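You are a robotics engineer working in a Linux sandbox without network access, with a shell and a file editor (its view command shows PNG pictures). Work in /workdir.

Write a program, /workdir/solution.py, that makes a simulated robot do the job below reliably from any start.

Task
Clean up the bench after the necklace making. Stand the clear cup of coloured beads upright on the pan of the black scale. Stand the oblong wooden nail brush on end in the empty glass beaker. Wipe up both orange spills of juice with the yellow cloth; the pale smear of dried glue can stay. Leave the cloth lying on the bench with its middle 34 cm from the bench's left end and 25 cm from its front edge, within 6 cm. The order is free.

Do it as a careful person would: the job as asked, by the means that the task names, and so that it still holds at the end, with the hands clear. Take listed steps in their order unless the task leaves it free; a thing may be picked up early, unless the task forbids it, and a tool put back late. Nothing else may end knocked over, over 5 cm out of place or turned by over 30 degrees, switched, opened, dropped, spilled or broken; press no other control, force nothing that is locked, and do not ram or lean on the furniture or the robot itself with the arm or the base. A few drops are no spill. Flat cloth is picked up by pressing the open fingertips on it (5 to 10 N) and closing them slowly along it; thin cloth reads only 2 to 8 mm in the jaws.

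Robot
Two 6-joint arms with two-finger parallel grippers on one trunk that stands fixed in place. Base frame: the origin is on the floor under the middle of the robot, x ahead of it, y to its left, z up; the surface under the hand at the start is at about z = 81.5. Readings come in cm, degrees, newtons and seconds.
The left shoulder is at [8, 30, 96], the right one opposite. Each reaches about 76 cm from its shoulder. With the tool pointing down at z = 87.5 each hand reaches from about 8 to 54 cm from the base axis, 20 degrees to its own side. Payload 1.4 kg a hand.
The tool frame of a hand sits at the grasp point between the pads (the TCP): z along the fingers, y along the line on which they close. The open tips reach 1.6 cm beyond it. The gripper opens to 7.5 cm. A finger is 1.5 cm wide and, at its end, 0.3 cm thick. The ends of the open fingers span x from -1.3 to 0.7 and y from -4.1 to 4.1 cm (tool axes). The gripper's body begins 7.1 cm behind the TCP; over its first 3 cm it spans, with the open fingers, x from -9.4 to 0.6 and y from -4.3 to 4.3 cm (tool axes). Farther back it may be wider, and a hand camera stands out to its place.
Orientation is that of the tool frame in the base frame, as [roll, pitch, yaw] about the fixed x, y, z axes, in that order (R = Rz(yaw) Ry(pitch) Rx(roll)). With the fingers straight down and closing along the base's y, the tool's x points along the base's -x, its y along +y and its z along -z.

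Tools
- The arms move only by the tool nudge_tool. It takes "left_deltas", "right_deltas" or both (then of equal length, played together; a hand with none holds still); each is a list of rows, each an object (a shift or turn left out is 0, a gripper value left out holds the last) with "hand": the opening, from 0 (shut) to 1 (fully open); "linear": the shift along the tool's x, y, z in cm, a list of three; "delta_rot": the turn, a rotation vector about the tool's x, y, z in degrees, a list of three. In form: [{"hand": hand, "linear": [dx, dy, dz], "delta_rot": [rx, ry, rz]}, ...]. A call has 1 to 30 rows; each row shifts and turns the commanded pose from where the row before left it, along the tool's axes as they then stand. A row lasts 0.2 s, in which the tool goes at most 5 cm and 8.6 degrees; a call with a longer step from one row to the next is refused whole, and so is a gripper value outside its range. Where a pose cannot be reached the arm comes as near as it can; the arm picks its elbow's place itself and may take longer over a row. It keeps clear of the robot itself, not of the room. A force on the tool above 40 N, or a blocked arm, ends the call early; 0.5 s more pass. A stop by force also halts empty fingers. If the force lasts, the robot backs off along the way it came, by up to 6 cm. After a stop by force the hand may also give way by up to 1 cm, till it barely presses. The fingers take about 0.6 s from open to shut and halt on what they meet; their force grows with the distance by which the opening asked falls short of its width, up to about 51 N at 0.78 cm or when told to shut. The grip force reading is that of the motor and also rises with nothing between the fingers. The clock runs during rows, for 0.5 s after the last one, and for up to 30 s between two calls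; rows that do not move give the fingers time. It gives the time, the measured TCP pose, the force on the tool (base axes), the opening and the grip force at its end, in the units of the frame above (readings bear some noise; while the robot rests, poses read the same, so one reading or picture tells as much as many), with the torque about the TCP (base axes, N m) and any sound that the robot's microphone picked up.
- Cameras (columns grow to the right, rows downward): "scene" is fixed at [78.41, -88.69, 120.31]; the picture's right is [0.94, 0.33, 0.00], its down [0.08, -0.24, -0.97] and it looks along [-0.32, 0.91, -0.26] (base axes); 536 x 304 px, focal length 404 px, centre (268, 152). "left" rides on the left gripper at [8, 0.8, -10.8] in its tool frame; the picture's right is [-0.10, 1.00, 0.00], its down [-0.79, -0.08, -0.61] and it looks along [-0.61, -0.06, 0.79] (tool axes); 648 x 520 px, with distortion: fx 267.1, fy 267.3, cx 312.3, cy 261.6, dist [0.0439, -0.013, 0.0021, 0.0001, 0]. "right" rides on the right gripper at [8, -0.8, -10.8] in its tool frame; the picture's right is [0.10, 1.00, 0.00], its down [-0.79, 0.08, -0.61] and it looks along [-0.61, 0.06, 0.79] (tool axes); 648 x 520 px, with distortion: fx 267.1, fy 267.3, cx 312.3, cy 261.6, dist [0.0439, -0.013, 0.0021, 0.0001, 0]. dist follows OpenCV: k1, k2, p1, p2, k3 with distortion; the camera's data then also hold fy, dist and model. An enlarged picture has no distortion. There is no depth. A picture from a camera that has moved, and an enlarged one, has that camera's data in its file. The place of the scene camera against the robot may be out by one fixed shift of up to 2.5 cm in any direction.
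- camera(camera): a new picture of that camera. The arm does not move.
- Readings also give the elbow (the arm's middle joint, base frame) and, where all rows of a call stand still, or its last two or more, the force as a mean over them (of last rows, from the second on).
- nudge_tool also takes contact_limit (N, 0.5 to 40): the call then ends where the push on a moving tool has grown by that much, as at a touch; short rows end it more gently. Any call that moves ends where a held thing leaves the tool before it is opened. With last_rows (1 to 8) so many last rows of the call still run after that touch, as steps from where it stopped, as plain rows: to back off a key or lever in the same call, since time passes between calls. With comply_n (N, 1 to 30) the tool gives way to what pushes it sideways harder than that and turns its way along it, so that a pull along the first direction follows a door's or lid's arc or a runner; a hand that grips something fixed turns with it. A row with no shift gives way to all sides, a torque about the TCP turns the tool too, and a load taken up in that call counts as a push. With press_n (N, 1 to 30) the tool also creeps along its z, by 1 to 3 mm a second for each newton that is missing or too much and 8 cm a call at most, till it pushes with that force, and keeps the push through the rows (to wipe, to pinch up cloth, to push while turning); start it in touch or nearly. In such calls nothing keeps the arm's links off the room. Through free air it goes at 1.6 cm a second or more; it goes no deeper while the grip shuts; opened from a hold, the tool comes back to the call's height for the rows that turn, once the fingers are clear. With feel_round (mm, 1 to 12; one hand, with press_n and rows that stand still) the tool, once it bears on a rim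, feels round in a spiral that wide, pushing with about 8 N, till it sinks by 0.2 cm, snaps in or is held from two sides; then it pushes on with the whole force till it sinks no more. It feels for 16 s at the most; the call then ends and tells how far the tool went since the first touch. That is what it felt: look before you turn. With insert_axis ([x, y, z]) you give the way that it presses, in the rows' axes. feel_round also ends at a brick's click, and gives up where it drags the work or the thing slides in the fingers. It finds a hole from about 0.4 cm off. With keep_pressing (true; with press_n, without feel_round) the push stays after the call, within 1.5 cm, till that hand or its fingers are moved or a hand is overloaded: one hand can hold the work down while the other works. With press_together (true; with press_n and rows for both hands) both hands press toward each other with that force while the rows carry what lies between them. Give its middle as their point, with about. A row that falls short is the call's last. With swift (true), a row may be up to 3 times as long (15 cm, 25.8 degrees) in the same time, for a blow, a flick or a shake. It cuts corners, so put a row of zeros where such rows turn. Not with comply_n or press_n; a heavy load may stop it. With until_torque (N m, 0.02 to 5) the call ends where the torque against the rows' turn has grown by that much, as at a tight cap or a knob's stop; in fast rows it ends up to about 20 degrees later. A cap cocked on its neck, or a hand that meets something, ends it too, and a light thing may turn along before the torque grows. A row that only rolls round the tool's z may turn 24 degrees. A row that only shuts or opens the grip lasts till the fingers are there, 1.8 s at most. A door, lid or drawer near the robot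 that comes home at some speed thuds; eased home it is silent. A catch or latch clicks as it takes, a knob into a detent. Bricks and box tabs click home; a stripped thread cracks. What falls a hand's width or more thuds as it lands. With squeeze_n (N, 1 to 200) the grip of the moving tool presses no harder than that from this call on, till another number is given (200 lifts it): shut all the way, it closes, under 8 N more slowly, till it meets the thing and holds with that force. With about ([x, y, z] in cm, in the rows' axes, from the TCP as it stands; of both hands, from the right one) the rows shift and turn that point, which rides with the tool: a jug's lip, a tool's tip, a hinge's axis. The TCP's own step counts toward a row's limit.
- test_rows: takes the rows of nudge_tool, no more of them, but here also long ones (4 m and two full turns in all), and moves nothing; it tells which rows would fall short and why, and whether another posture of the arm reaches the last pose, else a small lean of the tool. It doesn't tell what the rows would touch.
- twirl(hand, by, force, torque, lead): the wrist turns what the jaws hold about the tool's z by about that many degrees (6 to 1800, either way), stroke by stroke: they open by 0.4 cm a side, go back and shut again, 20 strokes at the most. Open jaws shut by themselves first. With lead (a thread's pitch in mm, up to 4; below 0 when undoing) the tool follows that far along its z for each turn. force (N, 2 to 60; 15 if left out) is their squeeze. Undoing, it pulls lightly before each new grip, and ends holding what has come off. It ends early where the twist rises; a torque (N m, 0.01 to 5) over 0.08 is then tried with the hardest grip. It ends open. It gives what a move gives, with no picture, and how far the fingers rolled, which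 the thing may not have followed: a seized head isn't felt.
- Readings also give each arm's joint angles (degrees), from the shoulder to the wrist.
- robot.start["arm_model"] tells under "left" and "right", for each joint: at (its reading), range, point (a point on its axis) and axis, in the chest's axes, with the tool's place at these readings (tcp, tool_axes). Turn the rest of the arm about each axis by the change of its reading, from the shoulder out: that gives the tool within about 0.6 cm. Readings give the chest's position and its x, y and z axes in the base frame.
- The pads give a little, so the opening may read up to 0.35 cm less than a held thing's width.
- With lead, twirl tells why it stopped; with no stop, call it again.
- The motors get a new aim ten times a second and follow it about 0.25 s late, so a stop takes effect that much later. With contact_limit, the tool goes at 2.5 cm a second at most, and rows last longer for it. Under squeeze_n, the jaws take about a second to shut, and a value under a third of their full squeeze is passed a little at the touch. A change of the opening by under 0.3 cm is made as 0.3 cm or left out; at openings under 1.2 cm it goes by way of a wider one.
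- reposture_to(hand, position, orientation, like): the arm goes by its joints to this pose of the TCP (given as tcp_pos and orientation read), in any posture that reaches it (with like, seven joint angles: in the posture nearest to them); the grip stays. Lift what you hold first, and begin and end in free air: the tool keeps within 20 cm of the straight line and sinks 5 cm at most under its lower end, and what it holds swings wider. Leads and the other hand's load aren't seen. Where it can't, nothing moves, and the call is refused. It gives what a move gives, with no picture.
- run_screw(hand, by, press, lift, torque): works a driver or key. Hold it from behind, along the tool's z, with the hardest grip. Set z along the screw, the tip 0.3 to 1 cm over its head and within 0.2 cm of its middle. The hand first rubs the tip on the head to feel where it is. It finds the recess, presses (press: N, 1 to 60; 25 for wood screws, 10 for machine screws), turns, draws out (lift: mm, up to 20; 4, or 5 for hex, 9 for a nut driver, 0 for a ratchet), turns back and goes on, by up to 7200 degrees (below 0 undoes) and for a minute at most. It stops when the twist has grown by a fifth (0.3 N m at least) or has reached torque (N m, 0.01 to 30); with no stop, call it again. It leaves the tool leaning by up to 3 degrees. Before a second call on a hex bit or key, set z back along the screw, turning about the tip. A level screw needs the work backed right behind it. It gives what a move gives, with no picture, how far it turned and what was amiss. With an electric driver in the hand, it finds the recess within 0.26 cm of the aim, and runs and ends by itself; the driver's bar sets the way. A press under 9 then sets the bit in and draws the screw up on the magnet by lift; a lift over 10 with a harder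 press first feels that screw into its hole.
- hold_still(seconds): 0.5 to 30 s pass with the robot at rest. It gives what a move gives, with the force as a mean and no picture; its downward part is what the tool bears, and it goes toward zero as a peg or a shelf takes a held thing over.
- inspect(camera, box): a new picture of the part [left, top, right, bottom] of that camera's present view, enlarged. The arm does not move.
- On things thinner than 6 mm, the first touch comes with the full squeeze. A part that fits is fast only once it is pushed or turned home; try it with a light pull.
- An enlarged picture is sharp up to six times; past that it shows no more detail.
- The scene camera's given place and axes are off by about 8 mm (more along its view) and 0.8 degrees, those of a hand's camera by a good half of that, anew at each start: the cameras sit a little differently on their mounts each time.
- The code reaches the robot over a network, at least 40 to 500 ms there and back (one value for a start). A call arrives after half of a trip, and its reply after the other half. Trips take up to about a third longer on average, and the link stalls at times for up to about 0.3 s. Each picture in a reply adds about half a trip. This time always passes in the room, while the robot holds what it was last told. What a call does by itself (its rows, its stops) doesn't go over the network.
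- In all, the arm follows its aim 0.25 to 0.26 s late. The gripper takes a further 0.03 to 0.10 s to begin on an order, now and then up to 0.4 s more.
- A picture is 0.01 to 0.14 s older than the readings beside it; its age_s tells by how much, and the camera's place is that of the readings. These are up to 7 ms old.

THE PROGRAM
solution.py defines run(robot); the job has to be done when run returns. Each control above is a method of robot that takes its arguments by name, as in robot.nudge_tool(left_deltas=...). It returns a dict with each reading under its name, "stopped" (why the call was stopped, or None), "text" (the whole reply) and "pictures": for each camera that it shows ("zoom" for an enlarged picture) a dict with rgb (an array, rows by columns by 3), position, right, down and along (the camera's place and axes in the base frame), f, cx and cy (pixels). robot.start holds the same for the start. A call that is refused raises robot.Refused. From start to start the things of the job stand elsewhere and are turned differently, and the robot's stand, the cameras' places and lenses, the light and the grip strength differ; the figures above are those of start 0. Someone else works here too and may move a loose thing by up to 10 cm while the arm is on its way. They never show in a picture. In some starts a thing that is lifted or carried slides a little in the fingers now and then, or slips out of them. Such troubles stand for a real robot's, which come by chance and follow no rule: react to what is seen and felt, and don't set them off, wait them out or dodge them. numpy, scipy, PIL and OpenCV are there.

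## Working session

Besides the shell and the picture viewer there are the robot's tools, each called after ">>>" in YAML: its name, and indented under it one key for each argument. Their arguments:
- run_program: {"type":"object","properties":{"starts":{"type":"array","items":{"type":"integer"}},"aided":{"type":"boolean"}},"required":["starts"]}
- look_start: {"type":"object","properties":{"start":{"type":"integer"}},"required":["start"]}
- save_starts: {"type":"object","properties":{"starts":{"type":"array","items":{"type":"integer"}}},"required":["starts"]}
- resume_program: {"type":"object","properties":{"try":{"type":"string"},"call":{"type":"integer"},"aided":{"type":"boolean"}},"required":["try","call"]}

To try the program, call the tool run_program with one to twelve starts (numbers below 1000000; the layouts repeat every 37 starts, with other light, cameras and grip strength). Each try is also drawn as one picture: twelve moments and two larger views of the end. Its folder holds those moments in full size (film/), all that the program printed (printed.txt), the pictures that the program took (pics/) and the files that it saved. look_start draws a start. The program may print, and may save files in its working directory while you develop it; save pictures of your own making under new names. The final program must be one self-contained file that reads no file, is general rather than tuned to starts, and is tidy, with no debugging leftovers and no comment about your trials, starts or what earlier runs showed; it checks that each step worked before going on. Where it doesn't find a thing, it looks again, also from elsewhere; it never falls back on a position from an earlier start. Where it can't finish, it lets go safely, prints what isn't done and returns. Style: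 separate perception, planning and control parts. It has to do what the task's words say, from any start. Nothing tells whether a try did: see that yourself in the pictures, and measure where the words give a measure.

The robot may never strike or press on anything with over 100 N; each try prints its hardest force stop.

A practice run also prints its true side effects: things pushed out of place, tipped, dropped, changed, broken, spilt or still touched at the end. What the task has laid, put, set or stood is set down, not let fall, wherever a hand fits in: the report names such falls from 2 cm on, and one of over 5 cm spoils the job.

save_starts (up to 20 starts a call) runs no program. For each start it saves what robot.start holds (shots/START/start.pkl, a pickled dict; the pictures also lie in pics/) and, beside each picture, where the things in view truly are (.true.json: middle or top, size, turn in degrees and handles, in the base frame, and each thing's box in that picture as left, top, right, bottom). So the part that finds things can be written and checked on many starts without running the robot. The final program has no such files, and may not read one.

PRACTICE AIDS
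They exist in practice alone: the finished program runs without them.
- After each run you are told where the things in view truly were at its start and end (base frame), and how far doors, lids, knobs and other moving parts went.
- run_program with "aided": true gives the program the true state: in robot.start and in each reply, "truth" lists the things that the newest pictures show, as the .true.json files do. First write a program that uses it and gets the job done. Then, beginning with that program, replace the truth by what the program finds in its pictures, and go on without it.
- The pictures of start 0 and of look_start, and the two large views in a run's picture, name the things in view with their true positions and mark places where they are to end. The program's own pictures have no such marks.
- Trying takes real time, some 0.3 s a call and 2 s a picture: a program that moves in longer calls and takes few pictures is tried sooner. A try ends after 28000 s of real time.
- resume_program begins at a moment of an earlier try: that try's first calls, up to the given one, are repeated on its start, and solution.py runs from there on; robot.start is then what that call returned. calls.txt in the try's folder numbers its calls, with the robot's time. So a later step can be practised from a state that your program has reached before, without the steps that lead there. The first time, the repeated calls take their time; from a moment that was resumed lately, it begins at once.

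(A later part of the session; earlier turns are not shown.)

```bash
cd /workdir && cat src/p1_geometry.py src/p2a_views.py
```

```text
"""Clears the bench: cup onto the scale, brush into the beaker, spills wiped, cloth laid down.

Lengths are in cm and angles in degrees, in the robot's base frame unless said otherwise.
"""
import heapq
from collections import Counter
from dataclasses import dataclass, replace
from functools import partial
from itertools import product

import cv2
import numpy as np
from scipy.optimize import least_squares
from scipy.spatial import cKDTree
from scipy.spatial.transform import Rotation

# ======================================================================================
# The job, the sizes of its things, and the robot's geometry
# ======================================================================================

BENCH_Z = 81.5
CLOTH_FROM_LEFT, CLOTH_FROM_FRONT = 34.0, 25.0

CUP_HEIGHT, CUP_RIM_RADIUS, CUP_FOOT_RADIUS, BEAD_LEVEL = 8.5, 3.7, 2.7, 2.8
BEAKER_HEIGHT, BEAKER_RADIUS = 9.5, 3.5
BRUSH_LENGTH, BRUSH_WIDTH, BRUSH_HEIGHT, BRUSH_BLOCK = 9.5, 3.6, 3.4, 1.9
SCALE_LENGTH, SCALE_WIDTH, SCALE_HEIGHT, PAN_WIDTH, PAN_OFFSET = 22.0, 17.0, 1.8, 14.0, 1.8
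STAMP_FOOT, STAMP_KNOB_RADIUS, STAMP_HEIGHT = (6.2, 3.2, 2.0), 1.7, 7.8

SIDES = ("left", "right")
FULL_OPENING = 7.5
X, Y, Z = np.eye(3)


class Trouble(Exception):
    """A step did not work; the caller may recover and try again."""


def rot(axis, degrees):
    """Rotation matrices about the unit vector `axis`, one for each angle."""
    angle = np.radians(np.asarray(degrees, float))[..., None, None]
    cross = np.cross(np.eye(3), axis)
    return np.eye(3) + np.sin(angle) * cross + (1 - np.cos(angle)) * (cross @ cross)


def heading(degrees):
    """The level unit vector with this compass angle."""
    return rot(Z, degrees) @ X


def bearing(vector):
    return np.degrees(np.arctan2(vector[..., 1], vector[..., 0]))


def unit(vectors):
    return vectors / np.linalg.norm(vectors, axis=-1, keepdims=True)


def at_height(point, z):
    return np.array([point[0], point[1], z])


def level_distance(a, b):
    return np.linalg.norm(np.asarray(a)[..., :2] - np.asarray(b)[..., :2], axis=-1)


def tool_axes(yaw, tilt):
    """Fingers down, then swung by `tilt` towards the heading `yaw`, away from the camera."""
    return rot(Z, yaw) @ rot(Y, 180 - np.asarray(tilt, float))


@dataclass
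class Pose:
    """A place and axes, or a stack of them."""

    p: np.ndarray
    R: np.ndarray

    def apply(self, points):
        return self.p + np.asarray(points, float) @ self.R.T

    def local(self, points):
        return (np.asarray(points, float) - self.p) @ self.R

    def times(self, other):
        return Pose(self.p + (self.R @ other.p[..., None])[..., 0], self.R @ other.R)

    def inverse(self):
        back = np.swapaxes(self.R, -1, -2)
        return Pose(-(back @ self.p[..., None])[..., 0], back)

    def __getitem__(self, index):
        stack = np.broadcast_shapes(self.p.shape[:-1], self.R.shape[:-2])
        return Pose(np.broadcast_to(self.p, (*stack, 3))[index],
                    np.broadcast_to(self.R, (*stack, 3, 3))[index])

    def shifted(self, vector):
        return Pose(self.p + vector, self.R)

    def backed(self, distance):
        return self.shifted(-distance * self.R[..., 2])

    def turn_to(self, other):
        """The turn to the other pose, as a rotation vector in this pose's axes."""
        return Rotation.from_matrix(self.R.T @ other.R).as_rotvec(degrees=True)

    def line_to(self, other, step, turn):
        """Evenly spaced poses after this one, up to the other."""
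        twist = self.turn_to(other)
        count = int(np.ceil(max(np.linalg.norm(other.p - self.p) / step,
                                np.linalg.norm(twist) / turn, 1)))
        return [Pose(self.p + t * (other.p - self.p),
                     self.R @ Rotation.from_rotvec(t * twist, degrees=True).as_matrix())
                for t in np.arange(1, count + 1) / count]


class ArmModel:
    """Kinematics and calibration of one arm.

    Joints are base swing, shoulder, elbow, wrist pitch, wrist yaw and roll, as the motors read
    them. The true joints differ by offsets, which leave the TCP in place at the starting posture.
    """

    SHOULDER, UPPER_ARM, FOREARM, ELBOW_BEND, WRIST = 2.0, 26.4, 25.22, 13.76, 7.39
    WRIST_TO_TCP = np.array([4.4, 0.0, 16.65])
    LEAST_ELBOW = 26.0

    def __init__(self, side, start):
        model = start["arm_model"][side]
        self.side, self.sign = side, 1.0 if side == "left" else -1.0
        self.base = at_height(model["point"][0], model["point"][1][2]) + start["chest position"]
        self.low, self.high = np.delete(np.array(model["range"]), 2, axis=0).T
        self.low[2] = self.LEAST_ELBOW
        self.first_joints = np.delete(start[side + "_joint angles"], 2)
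        self.offset, self.drift = np.zeros(6), np.zeros(3)
        self.camera_shift = np.zeros(3)   # true camera place minus the given one, in tool axes
        self.grey = np.full(3, 170.0)     # how this hand's camera shows the bare bench

    def set_offset(self, offset):
        self.offset = offset
        at_wrist = offset * [0, 0, 0, 1, 0.7, 1]
        self.drift = (self.read_pose(self.first_joints).p
                      - self.read_pose(self.first_joints + at_wrist).p)

    def chain(self, q):
        """Elbow, wrist pitch joint, wrist centre, TCP and tool axes of the ideal arm."""
        q = np.asarray(q, float)
        plane = rot(Z, -self.sign * q[..., 0])
        pitch = q[..., 1] + q[..., 2] + q[..., 3]

        def link(length, angle):
            return length * (plane @ rot(Y, angle))[..., 2]

        elbow = self.base + link(self.SHOULDER, 90) + link(self.UPPER_ARM, q[..., 1])
        joint = elbow + link(self.FOREARM, q[..., 1] + q[..., 2] - self.ELBOW_BEND)
        wrist = joint + link(self.WRIST, pitch)
        axes = (plane @ rot(Y, pitch) @ rot(X, -self.sign * (q[..., 4] - 90))
                @ rot(Z, -self.sign * q[..., 5]))
        return elbow, joint, wrist, wrist + axes @ self.WRIST_TO_TCP, axes

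    def read_pose(self, q):
        """The tool's pose as the robot reads it and takes it in commands."""
        return Pose(*self.chain(q)[3:])

    def true_pose(self, q):
        return self.read_pose(q + self.offset).shifted(self.drift)

    def joints_for(self, pose):
        """Joint readings that truly give a pose, or each of a stack; NaN where out of reach."""
        wrist = pose.p - self.drift - pose.R @ self.WRIST_TO_TCP - self.base
        swing = bearing(wrist)
        axes = rot(Z, -swing) @ pose.R
        pitch = np.degrees(np.arctan2(axes[..., 0, 2], axes[..., 2, 2])) % 360
        side = np.degrees(np.arcsin(np.clip(-axes[..., 1, 2], -1, 1)))
        roll = bearing((rot(X, -side) @ rot(Y, -pitch) @ axes)[..., 0])
        out = (np.hypot(wrist[..., 0], wrist[..., 1]) - self.SHOULDER
               - self.WRIST * np.sin(np.radians(pitch)))
        up = wrist[..., 2] - self.WRIST * np.cos(np.radians(pitch))
        cosine = ((out ** 2 + up ** 2 - self.UPPER_ARM ** 2 - self.FOREARM ** 2)
                  / (2 * self.UPPER_ARM * self.FOREARM))
        bend = np.arccos(np.where(np.abs(cosine) < 1, cosine, np.nan))
        shoulder = np.degrees(np.arctan2(out, up) - np.arctan2(
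            self.FOREARM * np.sin(bend), self.UPPER_ARM + self.FOREARM * np.cos(bend)))
        elbow = np.degrees(bend) + self.ELBOW_BEND
        return np.stack([-self.sign * swing, shoulder, elbow, pitch - shoulder - elbow,
                         90 - self.sign * side, -self.sign * roll], axis=-1) - self.offset

    def slack(self, q):
        """Degrees left to the nearest joint limit; negative where there is no such posture."""
        return np.nan_to_num(np.minimum(q - self.low, self.high - q).min(axis=-1), nan=-99)


def finger_corners(opening):
    """Corner points of each finger in the tool frame, shape (2, n, 3)."""
    outline = [(0.6, 1.6, 0.3), (-0.8, 1.6, 0.3), (0.6, -1.0, 0.9), (-3.9, -2.0, 1.2),
               (0.6, -4.8, 2.4), (-6.5, -3.7, 1.8), (-9.6, -4.8, 2.4), (0.6, -7.3, 2.4),
               (-9.6, -6.5, 2.4)]
    return np.array([[(x, side * (opening / 2 + out), z) for x, z, thick in outline
                      for out in (0, thick)] for side in (-1, 1)])


def box_corners(low, high):
    return np.array([(x, y, z) for x in (low[0], high[0]) for y in (low[1], high[1])
                     for z in (low[2], high[2])], float)


GRIPPER_BODY = box_corners((-9.4, -4.3, -9.9), (0.7, 4.3, -5.6))



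# ======================================================================================
# Perception: pictures and where they were taken from
# ======================================================================================

def sample(image, pixels):
    """Bilinear values of an image at pixel positions (..., 2)."""
    flat = np.asarray(pixels, np.float32).reshape(-1, 2)
    padded = np.resize(flat, (len(flat) // 1000 + 1, 1000, 2))
    values = cv2.remap(image, padded, None, cv2.INTER_LINEAR).reshape(-1, *image.shape[2:])
    return values[:len(flat)].reshape(*pixels.shape[:-1], *image.shape[2:])


def disc(radius):
    return cv2.getStructuringElement(cv2.MORPH_ELLIPSE, (2 * int(radius) + 1,) * 2)


def ramp(value, zero, one):
    return np.clip((value - zero) / (one - zero), 0, 1).astype(np.float32)


class View:
    """One picture of a hand camera. Its place follows the present calibration of its arm."""

    def __init__(self, picture, model, joints, opening):
        self.model, self.joints, self.opening = model, joints, opening
        self.rgb = picture["rgb"]
        self.hand = [*finger_corners(opening), GRIPPER_BODY]
        self.matrix = np.array([[picture["f"], 0, picture["cx"]],
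                                [0, picture.get("fy", picture["f"]), picture["cy"]], [0, 0, 1]])
        self.distortion = np.array(picture.get("dist", np.zeros(5)), float)
        axes = Rotation.from_matrix(np.transpose([picture[k] for k in ("right", "down", "along")]))
        self.mount = model.read_pose(joints).inverse().times(
            Pose(np.array(picture["position"]), axes.as_matrix()))
        self.relocate()
        self.lines = self.straight_edges()

    def relocate(self):
        self.tool = self.model.true_pose(self.joints)
        self.camera = self.tool.times(self.mount.shifted(self.model.camera_shift))
        self.free = 1 - self.silhouette([self.tool.apply(part) for part in self.hand], 5)
        self.fading = 1.0
        self.balanced = (self.rgb / self.model.grey).astype(np.float32)
        self.hue, self.saturation, self.value = cv2.split(
            cv2.cvtColor(cv2.GaussianBlur(self.balanced, (0, 0), 0.7), cv2.COLOR_RGB2HSV))

    def sees(self, points):
        return sample(self.free, self.project(points))

    def project(self, points):
        local = self.camera.local(points)
        depth = np.maximum(local[..., 2], 1e-3)
        x, y = np.clip(local[..., 0] / depth, -9, 9), np.clip(local[..., 1] / depth, -9, 9)
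        r2 = np.minimum(x * x + y * y, 3.5)
        k1, k2, p1, p2, k3 = self.distortion
        gain = 1 + r2 * (k1 + r2 * (k2 + r2 * k3))
        return np.stack([x * gain + 2 * p1 * x * y + p2 * (r2 + 2 * x * x),
                         y * gain + 2 * p2 * x * y + p1 * (r2 + 2 * y * y)],
                        axis=-1) * np.diag(self.matrix)[:2] + self.matrix[:2, 2]

    def rays(self, pixels):
        """Unit lines of sight in the camera's axes."""
        flat = cv2.undistortPoints(np.reshape(pixels, (-1, 1, 2)).astype(float),
                                   self.matrix, self.distortion)
        return unit(np.insert(flat, 2, 1, axis=-1)).reshape(*np.shape(pixels)[:-1], 3)

    def onto(self, pixels, z):
        """Where the lines of sight meet the height z; NaN where they do not."""
        rays = self.rays(pixels) @ self.camera.R.T
        fall = np.where(rays[..., 2:] < -0.05, rays[..., 2:], np.nan)
        return self.camera.p + rays * (z - self.camera.p[2]) / fall

    def silhouette(self, parts, margin):
        """Mask of convex parts, each given by its corners, widened by `margin` pixels."""
        mask = np.zeros(self.rgb.shape[:2], np.uint8)
        for corners in parts:
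            if self.camera.local(corners)[:, 2].min() > 0.5:
                cv2.fillConvexPoly(mask, cv2.convexHull(self.project(corners).astype(np.int32)), 1)
        return cv2.dilate(mask, disc(margin)).astype(np.float32)

    def straight_edges(self):
        """End pixels of the long straight edges, without those of the hand and the cloth."""
        grey = (255 * (cv2.cvtColor(self.rgb, cv2.COLOR_RGB2GRAY) / 255) ** 0.7).astype(np.uint8)
        found = cv2.createLineSegmentDetector().detect(grey)[0]
        ends = np.zeros((0, 2, 2)) if found is None else found.reshape(-1, 2, 2).astype(float)
        yellow = cv2.inRange(cv2.cvtColor(self.rgb, cv2.COLOR_RGB2HSV), (17, 140, 50), (29, 255, 255))
        usable = cv2.erode(self.free, disc(10)) * (cv2.dilate(yellow, disc(3)) == 0)
        along = np.linspace(ends[:, 0], ends[:, 1], 7, axis=1)
        return ends[(np.linalg.norm(ends[:, 0] - ends[:, 1], axis=1) > 18)
                    & (sample(usable, along).mean(axis=1) > 0.7)]


def hide(views, parts):
    """Leaves convex parts out of all later searches in these pictures."""
    for view in views:
        view.free = view.free * (1 - view.silhouette(parts, 5))


def fade_juice(views, spills):
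    """Makes wood stand out from the puddles, which unlike it are as bright as the bench round them."""
    for view in views if spills is not None else ():
        around = cv2.morphologyEx(cv2.blur(view.value, (5, 5)), cv2.MORPH_CLOSE, np.ones((81, 81)))
        bright = ramp(view.value / (around + 1e-3), 0.7, 1.0)
        view.fading = 1 - 0.6 * bright * view.silhouette([spills], 20)


def calibrate_joints(model, views):
    """Finds an arm's joint offsets: the room's edges must run along the base frame's axes."""
    owner = np.concatenate([np.full(len(view.lines), i) for i, view in enumerate(views)])
    rays = np.concatenate([view.rays(view.lines) @ view.mount.R.T for view in views])
    length = np.concatenate([np.linalg.norm(np.diff(view.lines, axis=1)[:, 0], axis=1)
                             for view in views])
    normals, middles = unit(np.cross(rays[:, 0], rays[:, 1])), unit(rays.sum(axis=1))
    joints = np.array([view.joints for view in views])
    noise = np.radians(0.3) + 0.5 / length
    spread = np.array([1.0, 3.0, 1.5, 3.5])

    def misfit(guess):
        axes = model.read_pose(joints + np.insert(guess, 1, [0, 0])).R[owner]
        slant = np.einsum("nij,nj->ni", axes, normals)
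        aside = np.sqrt(np.maximum(1 - np.einsum("nij,nj->ni", axes, middles) ** 2, 0.04))
        return np.abs(slant / aside).min(axis=1)

    def residuals(guess, width):
        error = misfit(guess) / (noise + np.radians(width))
        return np.append(2 * np.sqrt(1 - np.exp(-error ** 2 / 4) + 1e-9), guess / spread)

    grid = [np.array([0, pitch, 0, roll], float)
            for pitch in np.arange(-7.5, 8, 1.5) for roll in np.arange(-9, 10, 1.5)]
    guess = min(grid, key=lambda g: np.sum(residuals(g, 1.2) ** 2))
    for width in (1.0, 0.4, 0.0):
        guess = least_squares(residuals, guess, args=(width,), max_nfev=30).x
    model.set_offset(np.insert(guess, 1, [0, 0]))
    for view in views:
        view.relocate()


def calibrate_mount(model, views):
    """Finds where the camera sits on the open hand, from the fingertips in its pictures."""
    brightest = np.max([cv2.GaussianBlur(view.rgb.max(axis=2), (3, 3), 0) for view in views], axis=0)
    view = views[-1]
    tips = np.array([(0.5, side * (view.opening / 2 + 0.2), 1.57) for side in (-1, 1)])
    seen = []
    for column, row in view.project(view.tool.apply(tips)).astype(int):
        patch = brightest[row - 30:row + 45, column - 35:column + 35]
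        dark = patch < (np.percentile(patch, 3) + np.median(patch[:10])) / 2
        _, labels, stats, _ = cv2.connectedComponentsWithStats(dark.astype(np.uint8))
        if len(stats) < 2:
            return
        rows, columns = np.nonzero(labels == 1 + stats[1:, cv2.CC_STAT_AREA].argmax())
        end = rows <= rows.min() + 1
        seen.append((columns[end].mean() + column - 35, rows.min() - 0.5 + row - 30))

    def residuals(shift):
        error = view.project(view.tool.apply(tips + model.camera_shift - shift)) - seen
        return np.append(error / 0.7, shift / 0.4)

    fit = least_squares(residuals, np.zeros(3))
    if np.abs(fit.fun).max() < 5:
        model.camera_shift = fit.x
    for view in views:
        view.relocate()


def calibrate_colour(model, views):
    """Takes the bare bench top as the camera's neutral grey."""
    spots = Grid((24, -60), (60, 60), 1.0).points(BENCH_Z)
    colours = np.concatenate([sample(view.rgb, view.project(spots))[view.sees(spots) > 0.5]
                              for view in views]).astype(float)
    colours = colours[(colours.min(axis=1) > 0.78 * colours.max(axis=1)) & (colours[:, 1] > 70)]
    model.grey = np.median(colours, axis=0)
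    for view in views:
        view.relocate()


class Grid:
    """A top view of a rectangle of the bench; rows run along x and columns along y."""

    def __init__(self, low, high, cell):
        self.low, self.cell = np.array(low[:2], float), cell
        self.shape = tuple(np.ceil((np.array(high[:2]) - self.low) / cell).astype(int))

    @classmethod
    def around(cls, points, reach, cell):
        points = np.atleast_2d(points)
        return cls(points.min(axis=0) - reach, points.max(axis=0) + reach, cell)

    def place(self, cells, z):
        return np.insert(self.low + np.asarray(cells) * self.cell, 2, z, axis=-1)

    def points(self, z):
        return self.place(np.moveaxis(np.indices(self.shape), 0, -1), z)

    def read(self, image, points):
        return sample(image, ((points[..., :2] - self.low) / self.cell)[..., ::-1])

    def offsets(self, reach):
        """Level offsets of the cells of a square kernel from its middle."""
        count = int(reach / self.cell) + 1
        return (np.moveaxis(np.indices((2 * count + 1,) * 2), 0, -1) - count) * self.cell
```

```bash
cd /workdir && cat src/p2b_finders.py | head -c 29000
```

```text
# ======================================================================================
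# Perception: finding the things
# ======================================================================================

def band(value, low, high, soft):
    return ramp(value, low - soft, low) * ramp(value, high + soft, high)


def is_bench(view):
    return ramp(view.saturation, 0.16, 0.10) * ramp(view.value, 0.5, 0.65)


def is_orange(view):
    """The colour shared by the juice and the wooden things."""
    return (band(view.hue, 16, 32, 5) * ramp(view.saturation, 0.16, 0.34)
            * ramp(view.value, 0.1, 0.25) * view.fading)


def is_wood(view):
    """For close views, where pale bristles show beside the wood."""
    return band(view.hue, 16, 32, 5) * ramp(view.saturation, 0.25, 0.45) * ramp(view.value, 0.08, 0.2)


def is_juice(view):
    """Plywood and dried glue are yellower than this."""
    return is_orange(view) * ramp(view.hue, 34.5, 31.5)


def is_cloth(view):
    """Yellow where it is dry, and a deeper orange than the juice where it is wet."""
    return np.maximum(band(view.hue, 37, 52, 5) * ramp(view.saturation, 0.35, 0.55),
                      band(view.hue, 24, 40, 4) * ramp(view.saturation, 0.55, 0.65))


def is_card(view):
    return band(view.hue, 328, 348, 8) * ramp(view.saturation, 0.12, 0.25) * ramp(view.value, 0.4, 0.6)


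def is_black(view):
    return ramp(view.value, 0.72, 0.52) * ramp(view.saturation * view.value, 0.16, 0.10)


def is_bead(hue):
    def feature(view):
        return (band((view.hue - hue + 180) % 360, 167, 193, 8)
                * ramp(view.saturation, 0.17, 0.33) * ramp(view.value, 0.1, 0.2))
    return feature


def log_value(view):
    return np.log(view.value + 0.1)


DARK = np.log(0.55)   # a `log_value` below this is much darker than the bench


def without_lines(image, radius):
    """The image without its thin dark lines, and without its thin light ones."""
    return [cv2.morphologyEx(image, way, disc(radius)) for way in (cv2.MORPH_CLOSE, cv2.MORPH_OPEN)]


def is_glass_edge(view):
    """A thin colourless line: darker than what is behind it, or lighter where that is dark."""
    image = log_value(view)
    closed, opened = without_lines(image, 4)
    return (ramp(np.maximum(closed - image, (image - opened) * (opened < DARK)), 0.12, 0.45)
            * ramp(cv2.blur(view.saturation * view.value, (7, 7)), 0.3, 0.15))


def is_bristly(view):
    """Fine streaks and specks, in brightness or in colour."""
    specks = sum(np.subtract(*without_lines(image, 3)) for image in (log_value(view), view.saturation))
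    return ramp(cv2.blur(specks, (5, 5)), 0.04, 0.12)


def top_view(views, feature, grid, z):
    """A feature's mean over the views at the height z, near views counting more, and its weight."""
    points = grid.points(z)
    total, weight = np.zeros((2, *grid.shape), np.float32)
    for view in views:
        pixels = view.project(points)
        share = sample(view.free, pixels) * 900 / np.sum((points - view.camera.p) ** 2, axis=-1)
        total += share * sample(feature(view), pixels)
        weight += share
    return total / (weight + 1e-3), weight


def mean_at(views, feature, points):
    """A feature's mean at a set of points, or each set of a stack, over the views that show them."""
    seen = np.array([view.sees(points) for view in views])
    values = np.array([sample(feature(view), view.project(points)) for view in views])
    return np.sum(seen * values, axis=(0, -1)) / (seen.sum(axis=(0, -1)) + 1)


def local_mean(image, kernel):
    kernel = kernel.astype(np.float32)
    return cv2.filter2D(image, -1, kernel / kernel.sum(), borderType=cv2.BORDER_CONSTANT)


def peaks(score, grid, z, count, apart):
    """The places of the highest scores, with their cells, best first."""
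    score, points = score.copy(), grid.points(z)
    for _ in range(count):
        cell = np.unravel_index(score.argmax(), score.shape)
        yield points[cell], cell
        score[level_distance(points, points[cell]) < apart] = -np.inf


def rectangles(image, grid, length, width, count):
    """Where a rectangle best fills the image's bright parts: (x, y, heading) and the score."""
    headings, scores = np.arange(0, 180, 10), []
    for angle in headings:
        local = np.abs(grid.offsets(0.6 * length + 3) @ rot(Z, angle)[:2, :2])
        beyond = np.maximum(local[..., 0] - length / 2, local[..., 1] - width / 2)
        scores.append(local_mean(image, beyond < -0.2)
                      - 0.6 * local_mean(image, (beyond > 0.8) & (beyond < 2.2)))
    best, which = np.max(scores, axis=0), np.argmax(scores, axis=0)
    return [(np.array([*point[:2], headings[which[cell]]]), best[cell])
            for point, cell in peaks(best, grid, 0, count, width)]


def circle(radius, z=0.0, count=36):
    return radius * heading(np.arange(count) * 360 / count) + z * Z


def rounded_block(length, width, bottom, top, corner, edge):
    """Surface points of a block with rounded upright corners and rounded top and bottom edges."""
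    around = heading(np.arange(16) * 22.5 + 11.25)
    centres = np.sign(around) * [length / 2 - corner, width / 2 - corner, 0]
    levels = [(edge, bottom), (0.3 * edge, bottom + 0.3 * edge), (0, bottom + edge),
              (0, top - edge), (0.3 * edge, top - 0.3 * edge), (edge, top)]
    return np.concatenate([centres + (corner - inset) * around + z * Z for inset, z in levels])


def falling_edge(profile):
    return profile[:, :-6] - profile[:, 6:]


def any_edge(profile):
    return 4 * np.abs(falling_edge(profile))


def glass_edge(profile):
    wide = np.pad(profile, ((0, 0), (5, 5)), mode="edge")
    line, (darker, lighter) = wide[:, 8:-8], np.sort([wide[:, :-16], wide[:, 16:]], axis=0)
    return 2.5 * np.maximum(darker - line, (line - lighter) * (darker < DARK))


OUTLINE_SAMPLES = 80


def fit_outline(view, parts, guess, spread, feature, response):
    """Moves convex parts till their outlines lie on the edges in a picture.

    `parts(values)` gives their points. Returns the values, the share of the outline in view that
    found an edge, and the share of it that was in view.
    """
    image, values = feature(view), np.array(guess, float)
    for reach in (1.1, 0.7, 0.45, 0.3):
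        matches = [match_outline(view, image, points, reach, response) for points in parts(values)]
        weights = np.concatenate([match[-1] for match in matches])
        if weights.sum() < 8:
            return values, 0.0, 0.0

        def errors(trial):
            return np.concatenate([
                np.sum((view.project(blend @ points) - targets) * normals, axis=1)
                for points, (blend, targets, normals, _) in zip(parts(trial), matches)])

        noise = 0.6 + 4 * reach
        values = least_squares(lambda trial: np.append(
            weights * np.arcsinh(errors(trial) / noise * 2), (trial - guess) / spread),
            values, x_scale=spread, max_nfev=8).x
    found = weights * (np.abs(errors(values)) < 2.0)
    return values, found.mean(), len(found) / OUTLINE_SAMPLES / len(matches)


def match_outline(view, image, points, reach, response):
    """For spots along a convex part's outline, the strongest edge within `reach` cm across it."""
    pixels = view.project(points)
    hull = cv2.convexHull(pixels.astype(np.float32), returnPoints=False)[:, 0]
    sides = pixels[np.roll(hull, -1)] - pixels[hull]
    run = np.append(0, np.cumsum(np.linalg.norm(sides, axis=1) + 1e-6))
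    position = np.interp(np.linspace(0, run[-1], OUTLINE_SAMPLES, endpoint=False), run,
                         np.arange(len(run)))
    side, part = position.astype(int), (position % 1)[:, None]
    pick = np.eye(len(points))
    blend = (1 - part) * pick[hull[side]] + part * pick[np.roll(hull, -1)[side]]
    spots, normals = view.project(blend @ points), unit(sides[side, ::-1] * [1, -1] + 1e-9)
    width = max(reach * view.matrix[0, 0] / np.linalg.norm(points.mean(axis=0) - view.camera.p), 2.5)
    steps = np.arange(-int(2 * width) - 3, int(2 * width) + 4) / 2
    across = spots[:, None] + steps[:, None] * normals[:, None]
    strength = response(sample(image, across))
    best = (strength * np.exp(-0.5 * (steps[3:-3] / width) ** 2)).argmax(axis=1)
    targets = spots + steps[3 + best, None] * normals
    weights = ramp(strength[np.arange(len(best)), best], 0.1, 0.4)
    seen = sample(view.free, across).min(axis=1) > 0.5
    return blend[seen], targets[seen], normals[seen], weights[seen]


def on_bench(values):
    """The pose of a thing from x, y, heading and, if given, a rise over the bench's given height."""
    rise = values[3] if len(values) > 3 else 0.0
    return Pose(at_height(values, BENCH_Z + rise), rot(Z, values[2]))


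def clearest(views, point, reach, count=3):
    """The views that show the surroundings of a point largest and least hidden."""
    around = point + np.concatenate([circle(reach, count=12), circle(reach / 2, count=6)])
    return sorted(views, key=lambda view: -view.sees(around).mean() ** 3
                  / np.linalg.norm(point - view.camera.p))[:count]


def find_bench(views, grid):
    """The x of the bench's front edge and the y of its left end."""
    bare, weight = top_view(views, is_bench, grid, BENCH_Z)
    seen = (weight > 0.05).astype(np.float32)

    def step(rows, axis, sense):
        profile = (bare * seen)[rows].sum(axis=1 - axis) / (seen[rows].sum(axis=1 - axis) + 5)
        known = seen[rows].sum(axis=1 - axis) > 10
        cells = int(3 / grid.cell)
        ahead = np.convolve(profile, np.repeat([sense, -sense], cells) / cells, "same")
        ahead *= np.convolve(known, np.ones(2 * cells), "same") == 2 * cells
        strong = np.flatnonzero(ahead > max(0.35, 0.6 * ahead.max()))
        if not len(strong):
            return None
        outermost = strong[0] if sense > 0 else strong[-1]
        near = np.arange(len(ahead))[max(outermost - cells, 0):outermost + cells]
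        return near[ahead[near].argmax()] - 0.5

    front = step(slice(None), 0, 1)
    if front is None:
        return None
    left = step(slice(int(front + 1 / grid.cell), int(front + 30 / grid.cell)), 1, -1)
    return None if left is None else grid.place([front, left], BENCH_Z)


def find_scale(views, grid):
    """The pose of the scale; its x runs along the long side, away from the display."""
    black, _ = top_view(views, is_black, grid, BENCH_Z + SCALE_HEIGHT)
    (guess, score), = rectangles(black, grid, SCALE_LENGTH, SCALE_WIDTH, 1)
    if score < 0.5:
        return None
    body = rounded_block(SCALE_LENGTH, SCALE_WIDTH, 0, SCALE_HEIGHT, 1.5, 0.1)
    fits = [fit_outline(view, lambda v: [on_bench(v).apply(body)], guess, np.array([1.0, 1.0, 6.0]),
                        is_black, falling_edge) for view in clearest(views, on_bench(guess).p, 11)]
    good = [values for values, found, seen in fits if found > 0.45 and seen > 0.5]
    if not good:
        return None
    values = np.median(good, axis=0)
    ends = [[(sign * x, y, 0) for x in (6.5, 7.5, 8.5, 9.5) for y in (-2, -1, 0, 1, 2)]
            for sign in (1, -1)]
    ahead, behind = grid.read(black, on_bench(values).apply(ends)).mean(axis=1)
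    return on_bench(values + [0, 0, 180 * (ahead < behind)])


def scale_is_at(view, scale):
    """Whether each side of the scale that is in view has black within it and none beyond."""
    half, black = np.array([SCALE_LENGTH, SCALE_WIDTH, 0]) / 2, is_black(view)
    for outward in (X, Y, -X, -Y):
        side = half * (outward + np.outer(np.linspace(-0.8, 0.8, 17), np.cross(Z, outward)))
        pairs = scale.apply([side + step * outward + SCALE_HEIGHT * Z for step in (-3, 3)])
        within, beyond = sample(black, view.project(pairs))
        seen = view.sees(pairs).min(axis=0) > 0.5
        if seen.sum() > 5 and np.mean((within - beyond)[seen]) < 0.25:
            return False
    return True


def find_cup(views, grid, floor=BENCH_Z):
    """The middle of the cup's foot: where red, yellow and blue beads lie side by side."""
    level = floor + 0.7 * BEAD_LEVEL
    within = np.linalg.norm(grid.offsets(3), axis=-1) < 3
    colours = [top_view(views, is_bead(hue), grid, level)[0] for hue in (0, 48, 220)]
    score = np.cbrt(np.prod([local_mean(c, within).clip(0, 0.12) for c in colours], axis=0))
    (point, cell), = peaks(score, grid, level, 1, 0)
    if score[cell] < 0.055:
        return None
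    points = grid.points(level)
    for _ in range(3):
        weight = np.sum(colours, axis=0) * (level_distance(points, point) < 4)
        point = np.tensordot(weight, points, 2) / weight.sum()
    rim = circle(CUP_RIM_RADIUS - 0.07, CUP_HEIGHT)
    wall = np.concatenate([circle(CUP_FOOT_RADIUS, 0.1), rim])
    values, _, _ = fit_outline(
        clearest(views, point + 3 * Z, 4)[0],
        lambda v: [at_height(v, floor) + part for part in (wall, rim)],
        point[:2], np.array([0.3, 0.3]), log_value, any_edge)
    return at_height(values, floor)


BEAKER_RIM = circle(BEAKER_RADIUS - 0.03)


def find_beaker(views, grid, cup=None):
    """The middle of the beaker's rim. Its height is judged from its size in the picture."""
    beside = np.abs(np.linalg.norm(grid.offsets(5.5), axis=-1) - BEAKER_RADIUS)
    rims = []
    for z in BENCH_Z + BEAKER_HEIGHT + np.array([0, 1.2, -1.2]):
        edges = cv2.dilate(top_view(views, is_glass_edge, grid, z)[0], disc(0.4 / grid.cell))
        score = local_mean(edges, beside < 0.25) - local_mean(edges, np.abs(beside - 1.4) < 0.3)
        if cup is not None:
            score[level_distance(grid.points(z), cup) < 4] = 0
        rims += [fit_rim(clearest(views, point, 4), point) for point, _ in peaks(score, grid, z, 3, 2)]
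    share, middle = max(rims, key=lambda rim: rim[0])
    return middle if share > 0.5 else None


def fit_rim(views, guess):
    """How well a rim near the guess shows in these views on average, and its middle in the best."""
    fits = [fit_outline(view, lambda v: [v + BEAKER_RIM], guess, np.array([1.0, 1.0, 0.25]),
                        log_value, glass_edge) for view in views]
    shares = [found * min(seen / 0.75, 1) * (np.linalg.norm(middle - guess) < 2)
              for middle, found, seen in fits]
    return np.mean(shares), fits[np.argmax(shares)][0]


def beaker_is_at(view, beaker):
    """Whether the part of the rim that should be in view shows there."""
    *_, found = match_outline(view, log_value(view), beaker + BEAKER_RIM, 0.75, glass_edge)
    return len(found) < 6 or found.mean() > 0.55


def shows_wood_in(views, beaker):
    """Whether views from all sides agree that the end of something wooden stands within the rim."""
    spots = np.concatenate([circle(r, -0.8, 24) for r in np.linspace(0.3, BEAKER_RADIUS - 0.7, 6)])
    ends = beaker + spots[:, None] + np.concatenate([circle(0.3, count=6), circle(0.7, count=12)])
    return mean_at(clearest(views, beaker, 4, 8), is_orange, ends).max() > 0.7


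BRUSH_WOOD = rounded_block(BRUSH_LENGTH, BRUSH_WIDTH, BRUSH_HEIGHT / 2 - BRUSH_BLOCK,
                           BRUSH_HEIGHT / 2, 1.3, 0.4)
BRUSH_BODY = rounded_block(BRUSH_LENGTH, BRUSH_WIDTH, -BRUSH_HEIGHT / 2, BRUSH_HEIGHT / 2, 1.3, 0.4)
WOOD_MIDDLE = BRUSH_WOOD.mean(axis=0)
WOOD_CORE = WOOD_MIDDLE + (BRUSH_WOOD - WOOD_MIDDLE) * [0.8, 0.6, 0.3]
BRISTLES = np.array([(x, y, z) for x in np.linspace(-3.3, 3.3, 12) for y in (-0.8, 0, 0.8)
                     for z in (-0.7, -1.3)])


def bristle_evidence(views, brush):
    """From 1, if bristles show wherever this pose has them in sight, down to -1 if none do."""
    points, votes = brush.apply(BRISTLES), []
    for view in clearest(views, brush.p, 6):
        pixels, from_behind = view.project(points), brush.local(view.camera.p)[2] > 0
        hidden = from_behind * sample(view.silhouette([brush.apply(BRUSH_WOOD)], 1), pixels)
        votes.append(view.sees(points) * (1 - hidden) * (2 * sample(is_bristly(view), pixels) - 1))
    return np.mean(votes)


def find_lying_brush(views, grid, expected=None):
    """The lying brush as the jaws will square it: its middle, x along it and z out of its back.

    It may lie on its bristles, on its back, or on one side, where it can lean on the bristles.
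    """
    def lying(values):
        axes = rot(X, values[4])
        return on_bench(values).times(Pose(at_height(-axes @ WOOD_MIDDLE, BRUSH_HEIGHT / 2), axes))

    wood, _ = top_view(views, is_orange, grid, BENCH_Z + 2.2)
    guesses = [guess for guess, score in rectangles(wood, grid, BRUSH_LENGTH, BRUSH_WIDTH, 3)
               if score > 0.3]
    if expected is not None:
        guesses += [np.append(expected.apply(WOOD_MIDDLE + step * X)[:2], bearing(expected.R[:, 0]))
                    for step in (0, 1, -1)]
    guesses = [(guess, view) for guess in guesses for view in clearest(views, on_bench(guess).p, 6, 2)]
    best, best_score, best_share = None, 0.55, 0.0
    for turn in (0, 22, -22):
        for (guess, view), roll in product(guesses, (0, 180, 80, -80)):
            on_side = roll % 180 != 0
            values, found, seen = fit_outline(
                view, lambda v: [lying(v).apply(BRUSH_WOOD)], np.append(guess + turn * Z, [0, roll]),
                np.array([1.0, 1.0, 15.0, 0.15, 6.0 if on_side else 0.3]), is_orange, falling_edge)
            share = found * min(seen / 0.7, 1)
            if share > 0.45 and abs(values[3]) < 1.2 and abs(values[4] - roll) < 22:
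                score = share + 0.5 * bristle_evidence(views, lying(values)) - 0.12 * on_side
                if score > best_score:
                    best = lying([*values[:3], 0, 90 * round(roll / 90)])
                    best_score, best_share = score, share
        if best_share > 0.8:
            break
    return best


def wooden_columns(views, grid, levels, count):
    """Places where wood shows from every side within each (height, radius) of `levels`."""
    score = np.mean([local_mean(top_view(views, is_orange, grid, BENCH_Z + z)[0],
                                np.linalg.norm(grid.offsets(radius), axis=-1) < radius)
                     for z, radius in levels], axis=0)
    return [point for point, cell in peaks(score, grid, BENCH_Z, count, 2.0) if score[cell] > 0.7]


def bare_back_share(views, brush):
    """How much more plain wood the views show on the brush's back than on its bristle side."""
    face = np.array([(x, y, 0) for x in np.linspace(-3.3, 3.3, 12) for y in (-0.7, 0, 0.7)])
    shares = []
    for sense, z in ((1, BRUSH_HEIGHT / 2), (-1, BRUSH_HEIGHT / 2 - BRUSH_BLOCK)):
        points = brush.apply(face + z * Z)
        weights = [view.sees(points) * max(sense * unit(brush.local(view.camera.p))[2], 0) ** 2
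                   for view in views]
        wood = [sample(is_wood(view), view.project(points)) for view in views]
        shares.append((np.sum(np.multiply(weights, wood)) + 0.7) / (np.sum(weights) + 1))
    return shares[0] - shares[1]


def find_standing_brush(views, grid):
    """The pose of the brush, with x up, if it stands on end: upright or propped on its bristles."""
    def standing(values):
        x, y, yaw, lean, rise = values
        axes = rot(Z, yaw) @ rot(Y, lean - 90)
        upper_part = np.array([x, y, BENCH_Z + 7 + rise])
        return Pose(upper_part - axes @ (WOOD_MIDDLE + 2.2 * X), axes)

    fits = [fit_outline(view, lambda v: [standing(v).apply(BRUSH_WOOD)], [*spot[:2], yaw, 15, 0],
                        np.array([1.0, 1.0, 20.0, 8.0, 0.15]), is_orange, falling_edge)
            for spot in wooden_columns(views, grid, ((8.3, 0.8), (7, 0.8), (5.7, 0.8)), 3)
            for view in clearest(views, spot + 5 * Z, 4, 2) for yaw in range(0, 360, 60)]
    fits = [(found * min(seen / 0.7, 1), values) for values, found, seen in fits]
    share, values = max(fits, key=lambda fit: fit[0], default=(0, None))
    if share < 0.7:
        return None
    if values[3] / 25 + bare_back_share(views, standing(values)) < 0:
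        values = values * [1, 1, 1, -1, 1] + [0, 0, 180, 0, 0]
    return standing(values)


def find_brush(views, grid):
    """The pose of the brush, lying or standing. One view can mistake these, but not all of them."""
    poses = [find(views, grid) for find in (find_lying_brush, find_standing_brush)]
    return max((pose for pose in poses if pose is not None),
               key=lambda pose: mean_at(views, is_orange, pose.apply(WOOD_CORE)), default=None)


def find_held_brush(view, expected, wood):
    """The pose in the tool frame that fits the points `wood`, near the expected one, or None."""
    grasp = expected.inverse()

    def held(values):
        return Pose(grasp.p + values[:3],
                    grasp.R @ Rotation.from_rotvec(values[3:], degrees=True).as_matrix()).inverse()

    upward = grasp.R @ unit(view.tool.R[2] * [1, 0, 1])
    fits = [fit_outline(view, lambda v: [view.tool.apply(held(v).apply(wood))],
                        np.append(slide * upward, swing * Y),
                        np.array([0.5, 0.1, 0.5, 0.7, 5.0, 0.7]), is_wood, falling_edge)
            for swing in (0, 12, -12) for slide in (0, 1, 2)]
    shares = [found * min(seen / 0.4, 1) for _, found, seen in fits]
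    first = next(i for i, share in enumerate(shares) if share > max(shares) - 0.06)
    return held(fits[first][0]) if shares[first] > 0.55 else None


def find_stamp(views, grid):
    """The pose of the stamp, which shows by its wooden knob."""
    knobs = wooden_columns(views, grid, ((6.3, 1.6), (4.8, 1.1), (3.3, 0.7)), 1)
    if not knobs:
        return None
    knob = knobs[0]
    near = Grid.around(knob, 8, 0.25)
    foot = cv2.erode(top_view(views, is_orange, near, BENCH_Z + STAMP_FOOT[2])[0], disc(1))
    headings = np.arange(0, 180, 15)
    spots = np.array([(x, y, 0) for x in (-2.6, -2, 2, 2.6) for y in (-0.8, 0, 0.8)])
    cover = [near.read(foot, knob + spots @ rot(Z, angle).T).mean() for angle in headings]
    return on_bench([*knob[:2], headings[np.argmax(cover)]])


def patches(mask, grid):
    """The connected patches of a mask in a top view, as arrays of points, largest first."""
    count, labels = cv2.connectedComponents(mask.astype(np.uint8))
    return sorted((grid.place(np.argwhere(labels == k), BENCH_Z) for k in range(1, count)),
                  key=len, reverse=True)


def find_spills(views, grid):
    """The points of the two orange puddles. Unlike wood, they blur in a top view above the bench."""
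    low, high = (top_view(views, is_juice, grid, BENCH_Z + z)[0] for z in (0, 2.5))
    flat = local_mean(low ** 3 - high ** 3, np.linalg.norm(grid.offsets(5), axis=-1) < 5)
    wide = cv2.morphologyEx((low > 0.55).astype(np.uint8), cv2.MORPH_OPEN, disc(1.3 / grid.cell))
    spills = sorted((patch for patch in patches(wide, grid) if 7 < len(patch) * grid.cell ** 2 < 45),
                    key=lambda patch: -grid.read(flat, patch).mean())
    return np.concatenate(spills[:2]) if len(spills) >= 2 else None


def find_sheet(views, grid, feature, z):
    """The points of the bench that a large flat thing of one colour covers."""
    mask = (top_view(views, feature, grid, z)[0] > 0.5).astype(np.uint8)
    found = patches(cv2.morphologyEx(mask, cv2.MORPH_CLOSE, disc(0.7 / grid.cell)), grid)
    return found[0] if found and len(found[0]) * grid.cell ** 2 > 50 else None


def find_cloth(views, grid):
    return find_sheet(views, grid, is_cloth, BENCH_Z + 0.4)


def find_card(views, grid):
    return find_sheet(views, grid, is_card, BENCH_Z)


def warmth(view):
    """How far the colour leans from grey towards orange; pink does not count."""
    red, green, blue = cv2.split(cv2.GaussianBlur(view.balanced, (0, 0), 0.7))
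    return np.minimum(red - blue, 3 * (green - blue) + 0.05) / (red + blue + 0.1)


def find_juice(view, grid, cloth, spills, earlier):
    """The points that show juice, and those of `earlier` that the cloth or anything else hides.

    Specks that the cloth has smeared about are as pale as the glue, but much smaller.
    """
    points = grid.points(BENCH_Z)
    plain, weight = top_view([view], is_juice, grid, BENCH_Z)
    tint, _ = top_view([view], warmth, grid, BENCH_Z)
    bare = (weight > 0.05) & (cKDTree(cloth).query(points, distance_upper_bound=1.2)[0] > 1.2)
    tint -= np.median(tint[bare])
    _, labels, stats, _ = cv2.connectedComponentsWithStats((tint > 0.045).astype(np.uint8))
    specks = (tint > 0.08) & (stats[labels, cv2.CC_STAT_AREA] * grid.cell ** 2 < 6)
    near = cKDTree(spills).query(points)[0] < 4
    hidden = grid.read(bare.astype(np.float32), earlier) < 0.5
    return np.concatenate([points[bare & near & (specks | (plain > 0.4))], earlier[hidden]])
```

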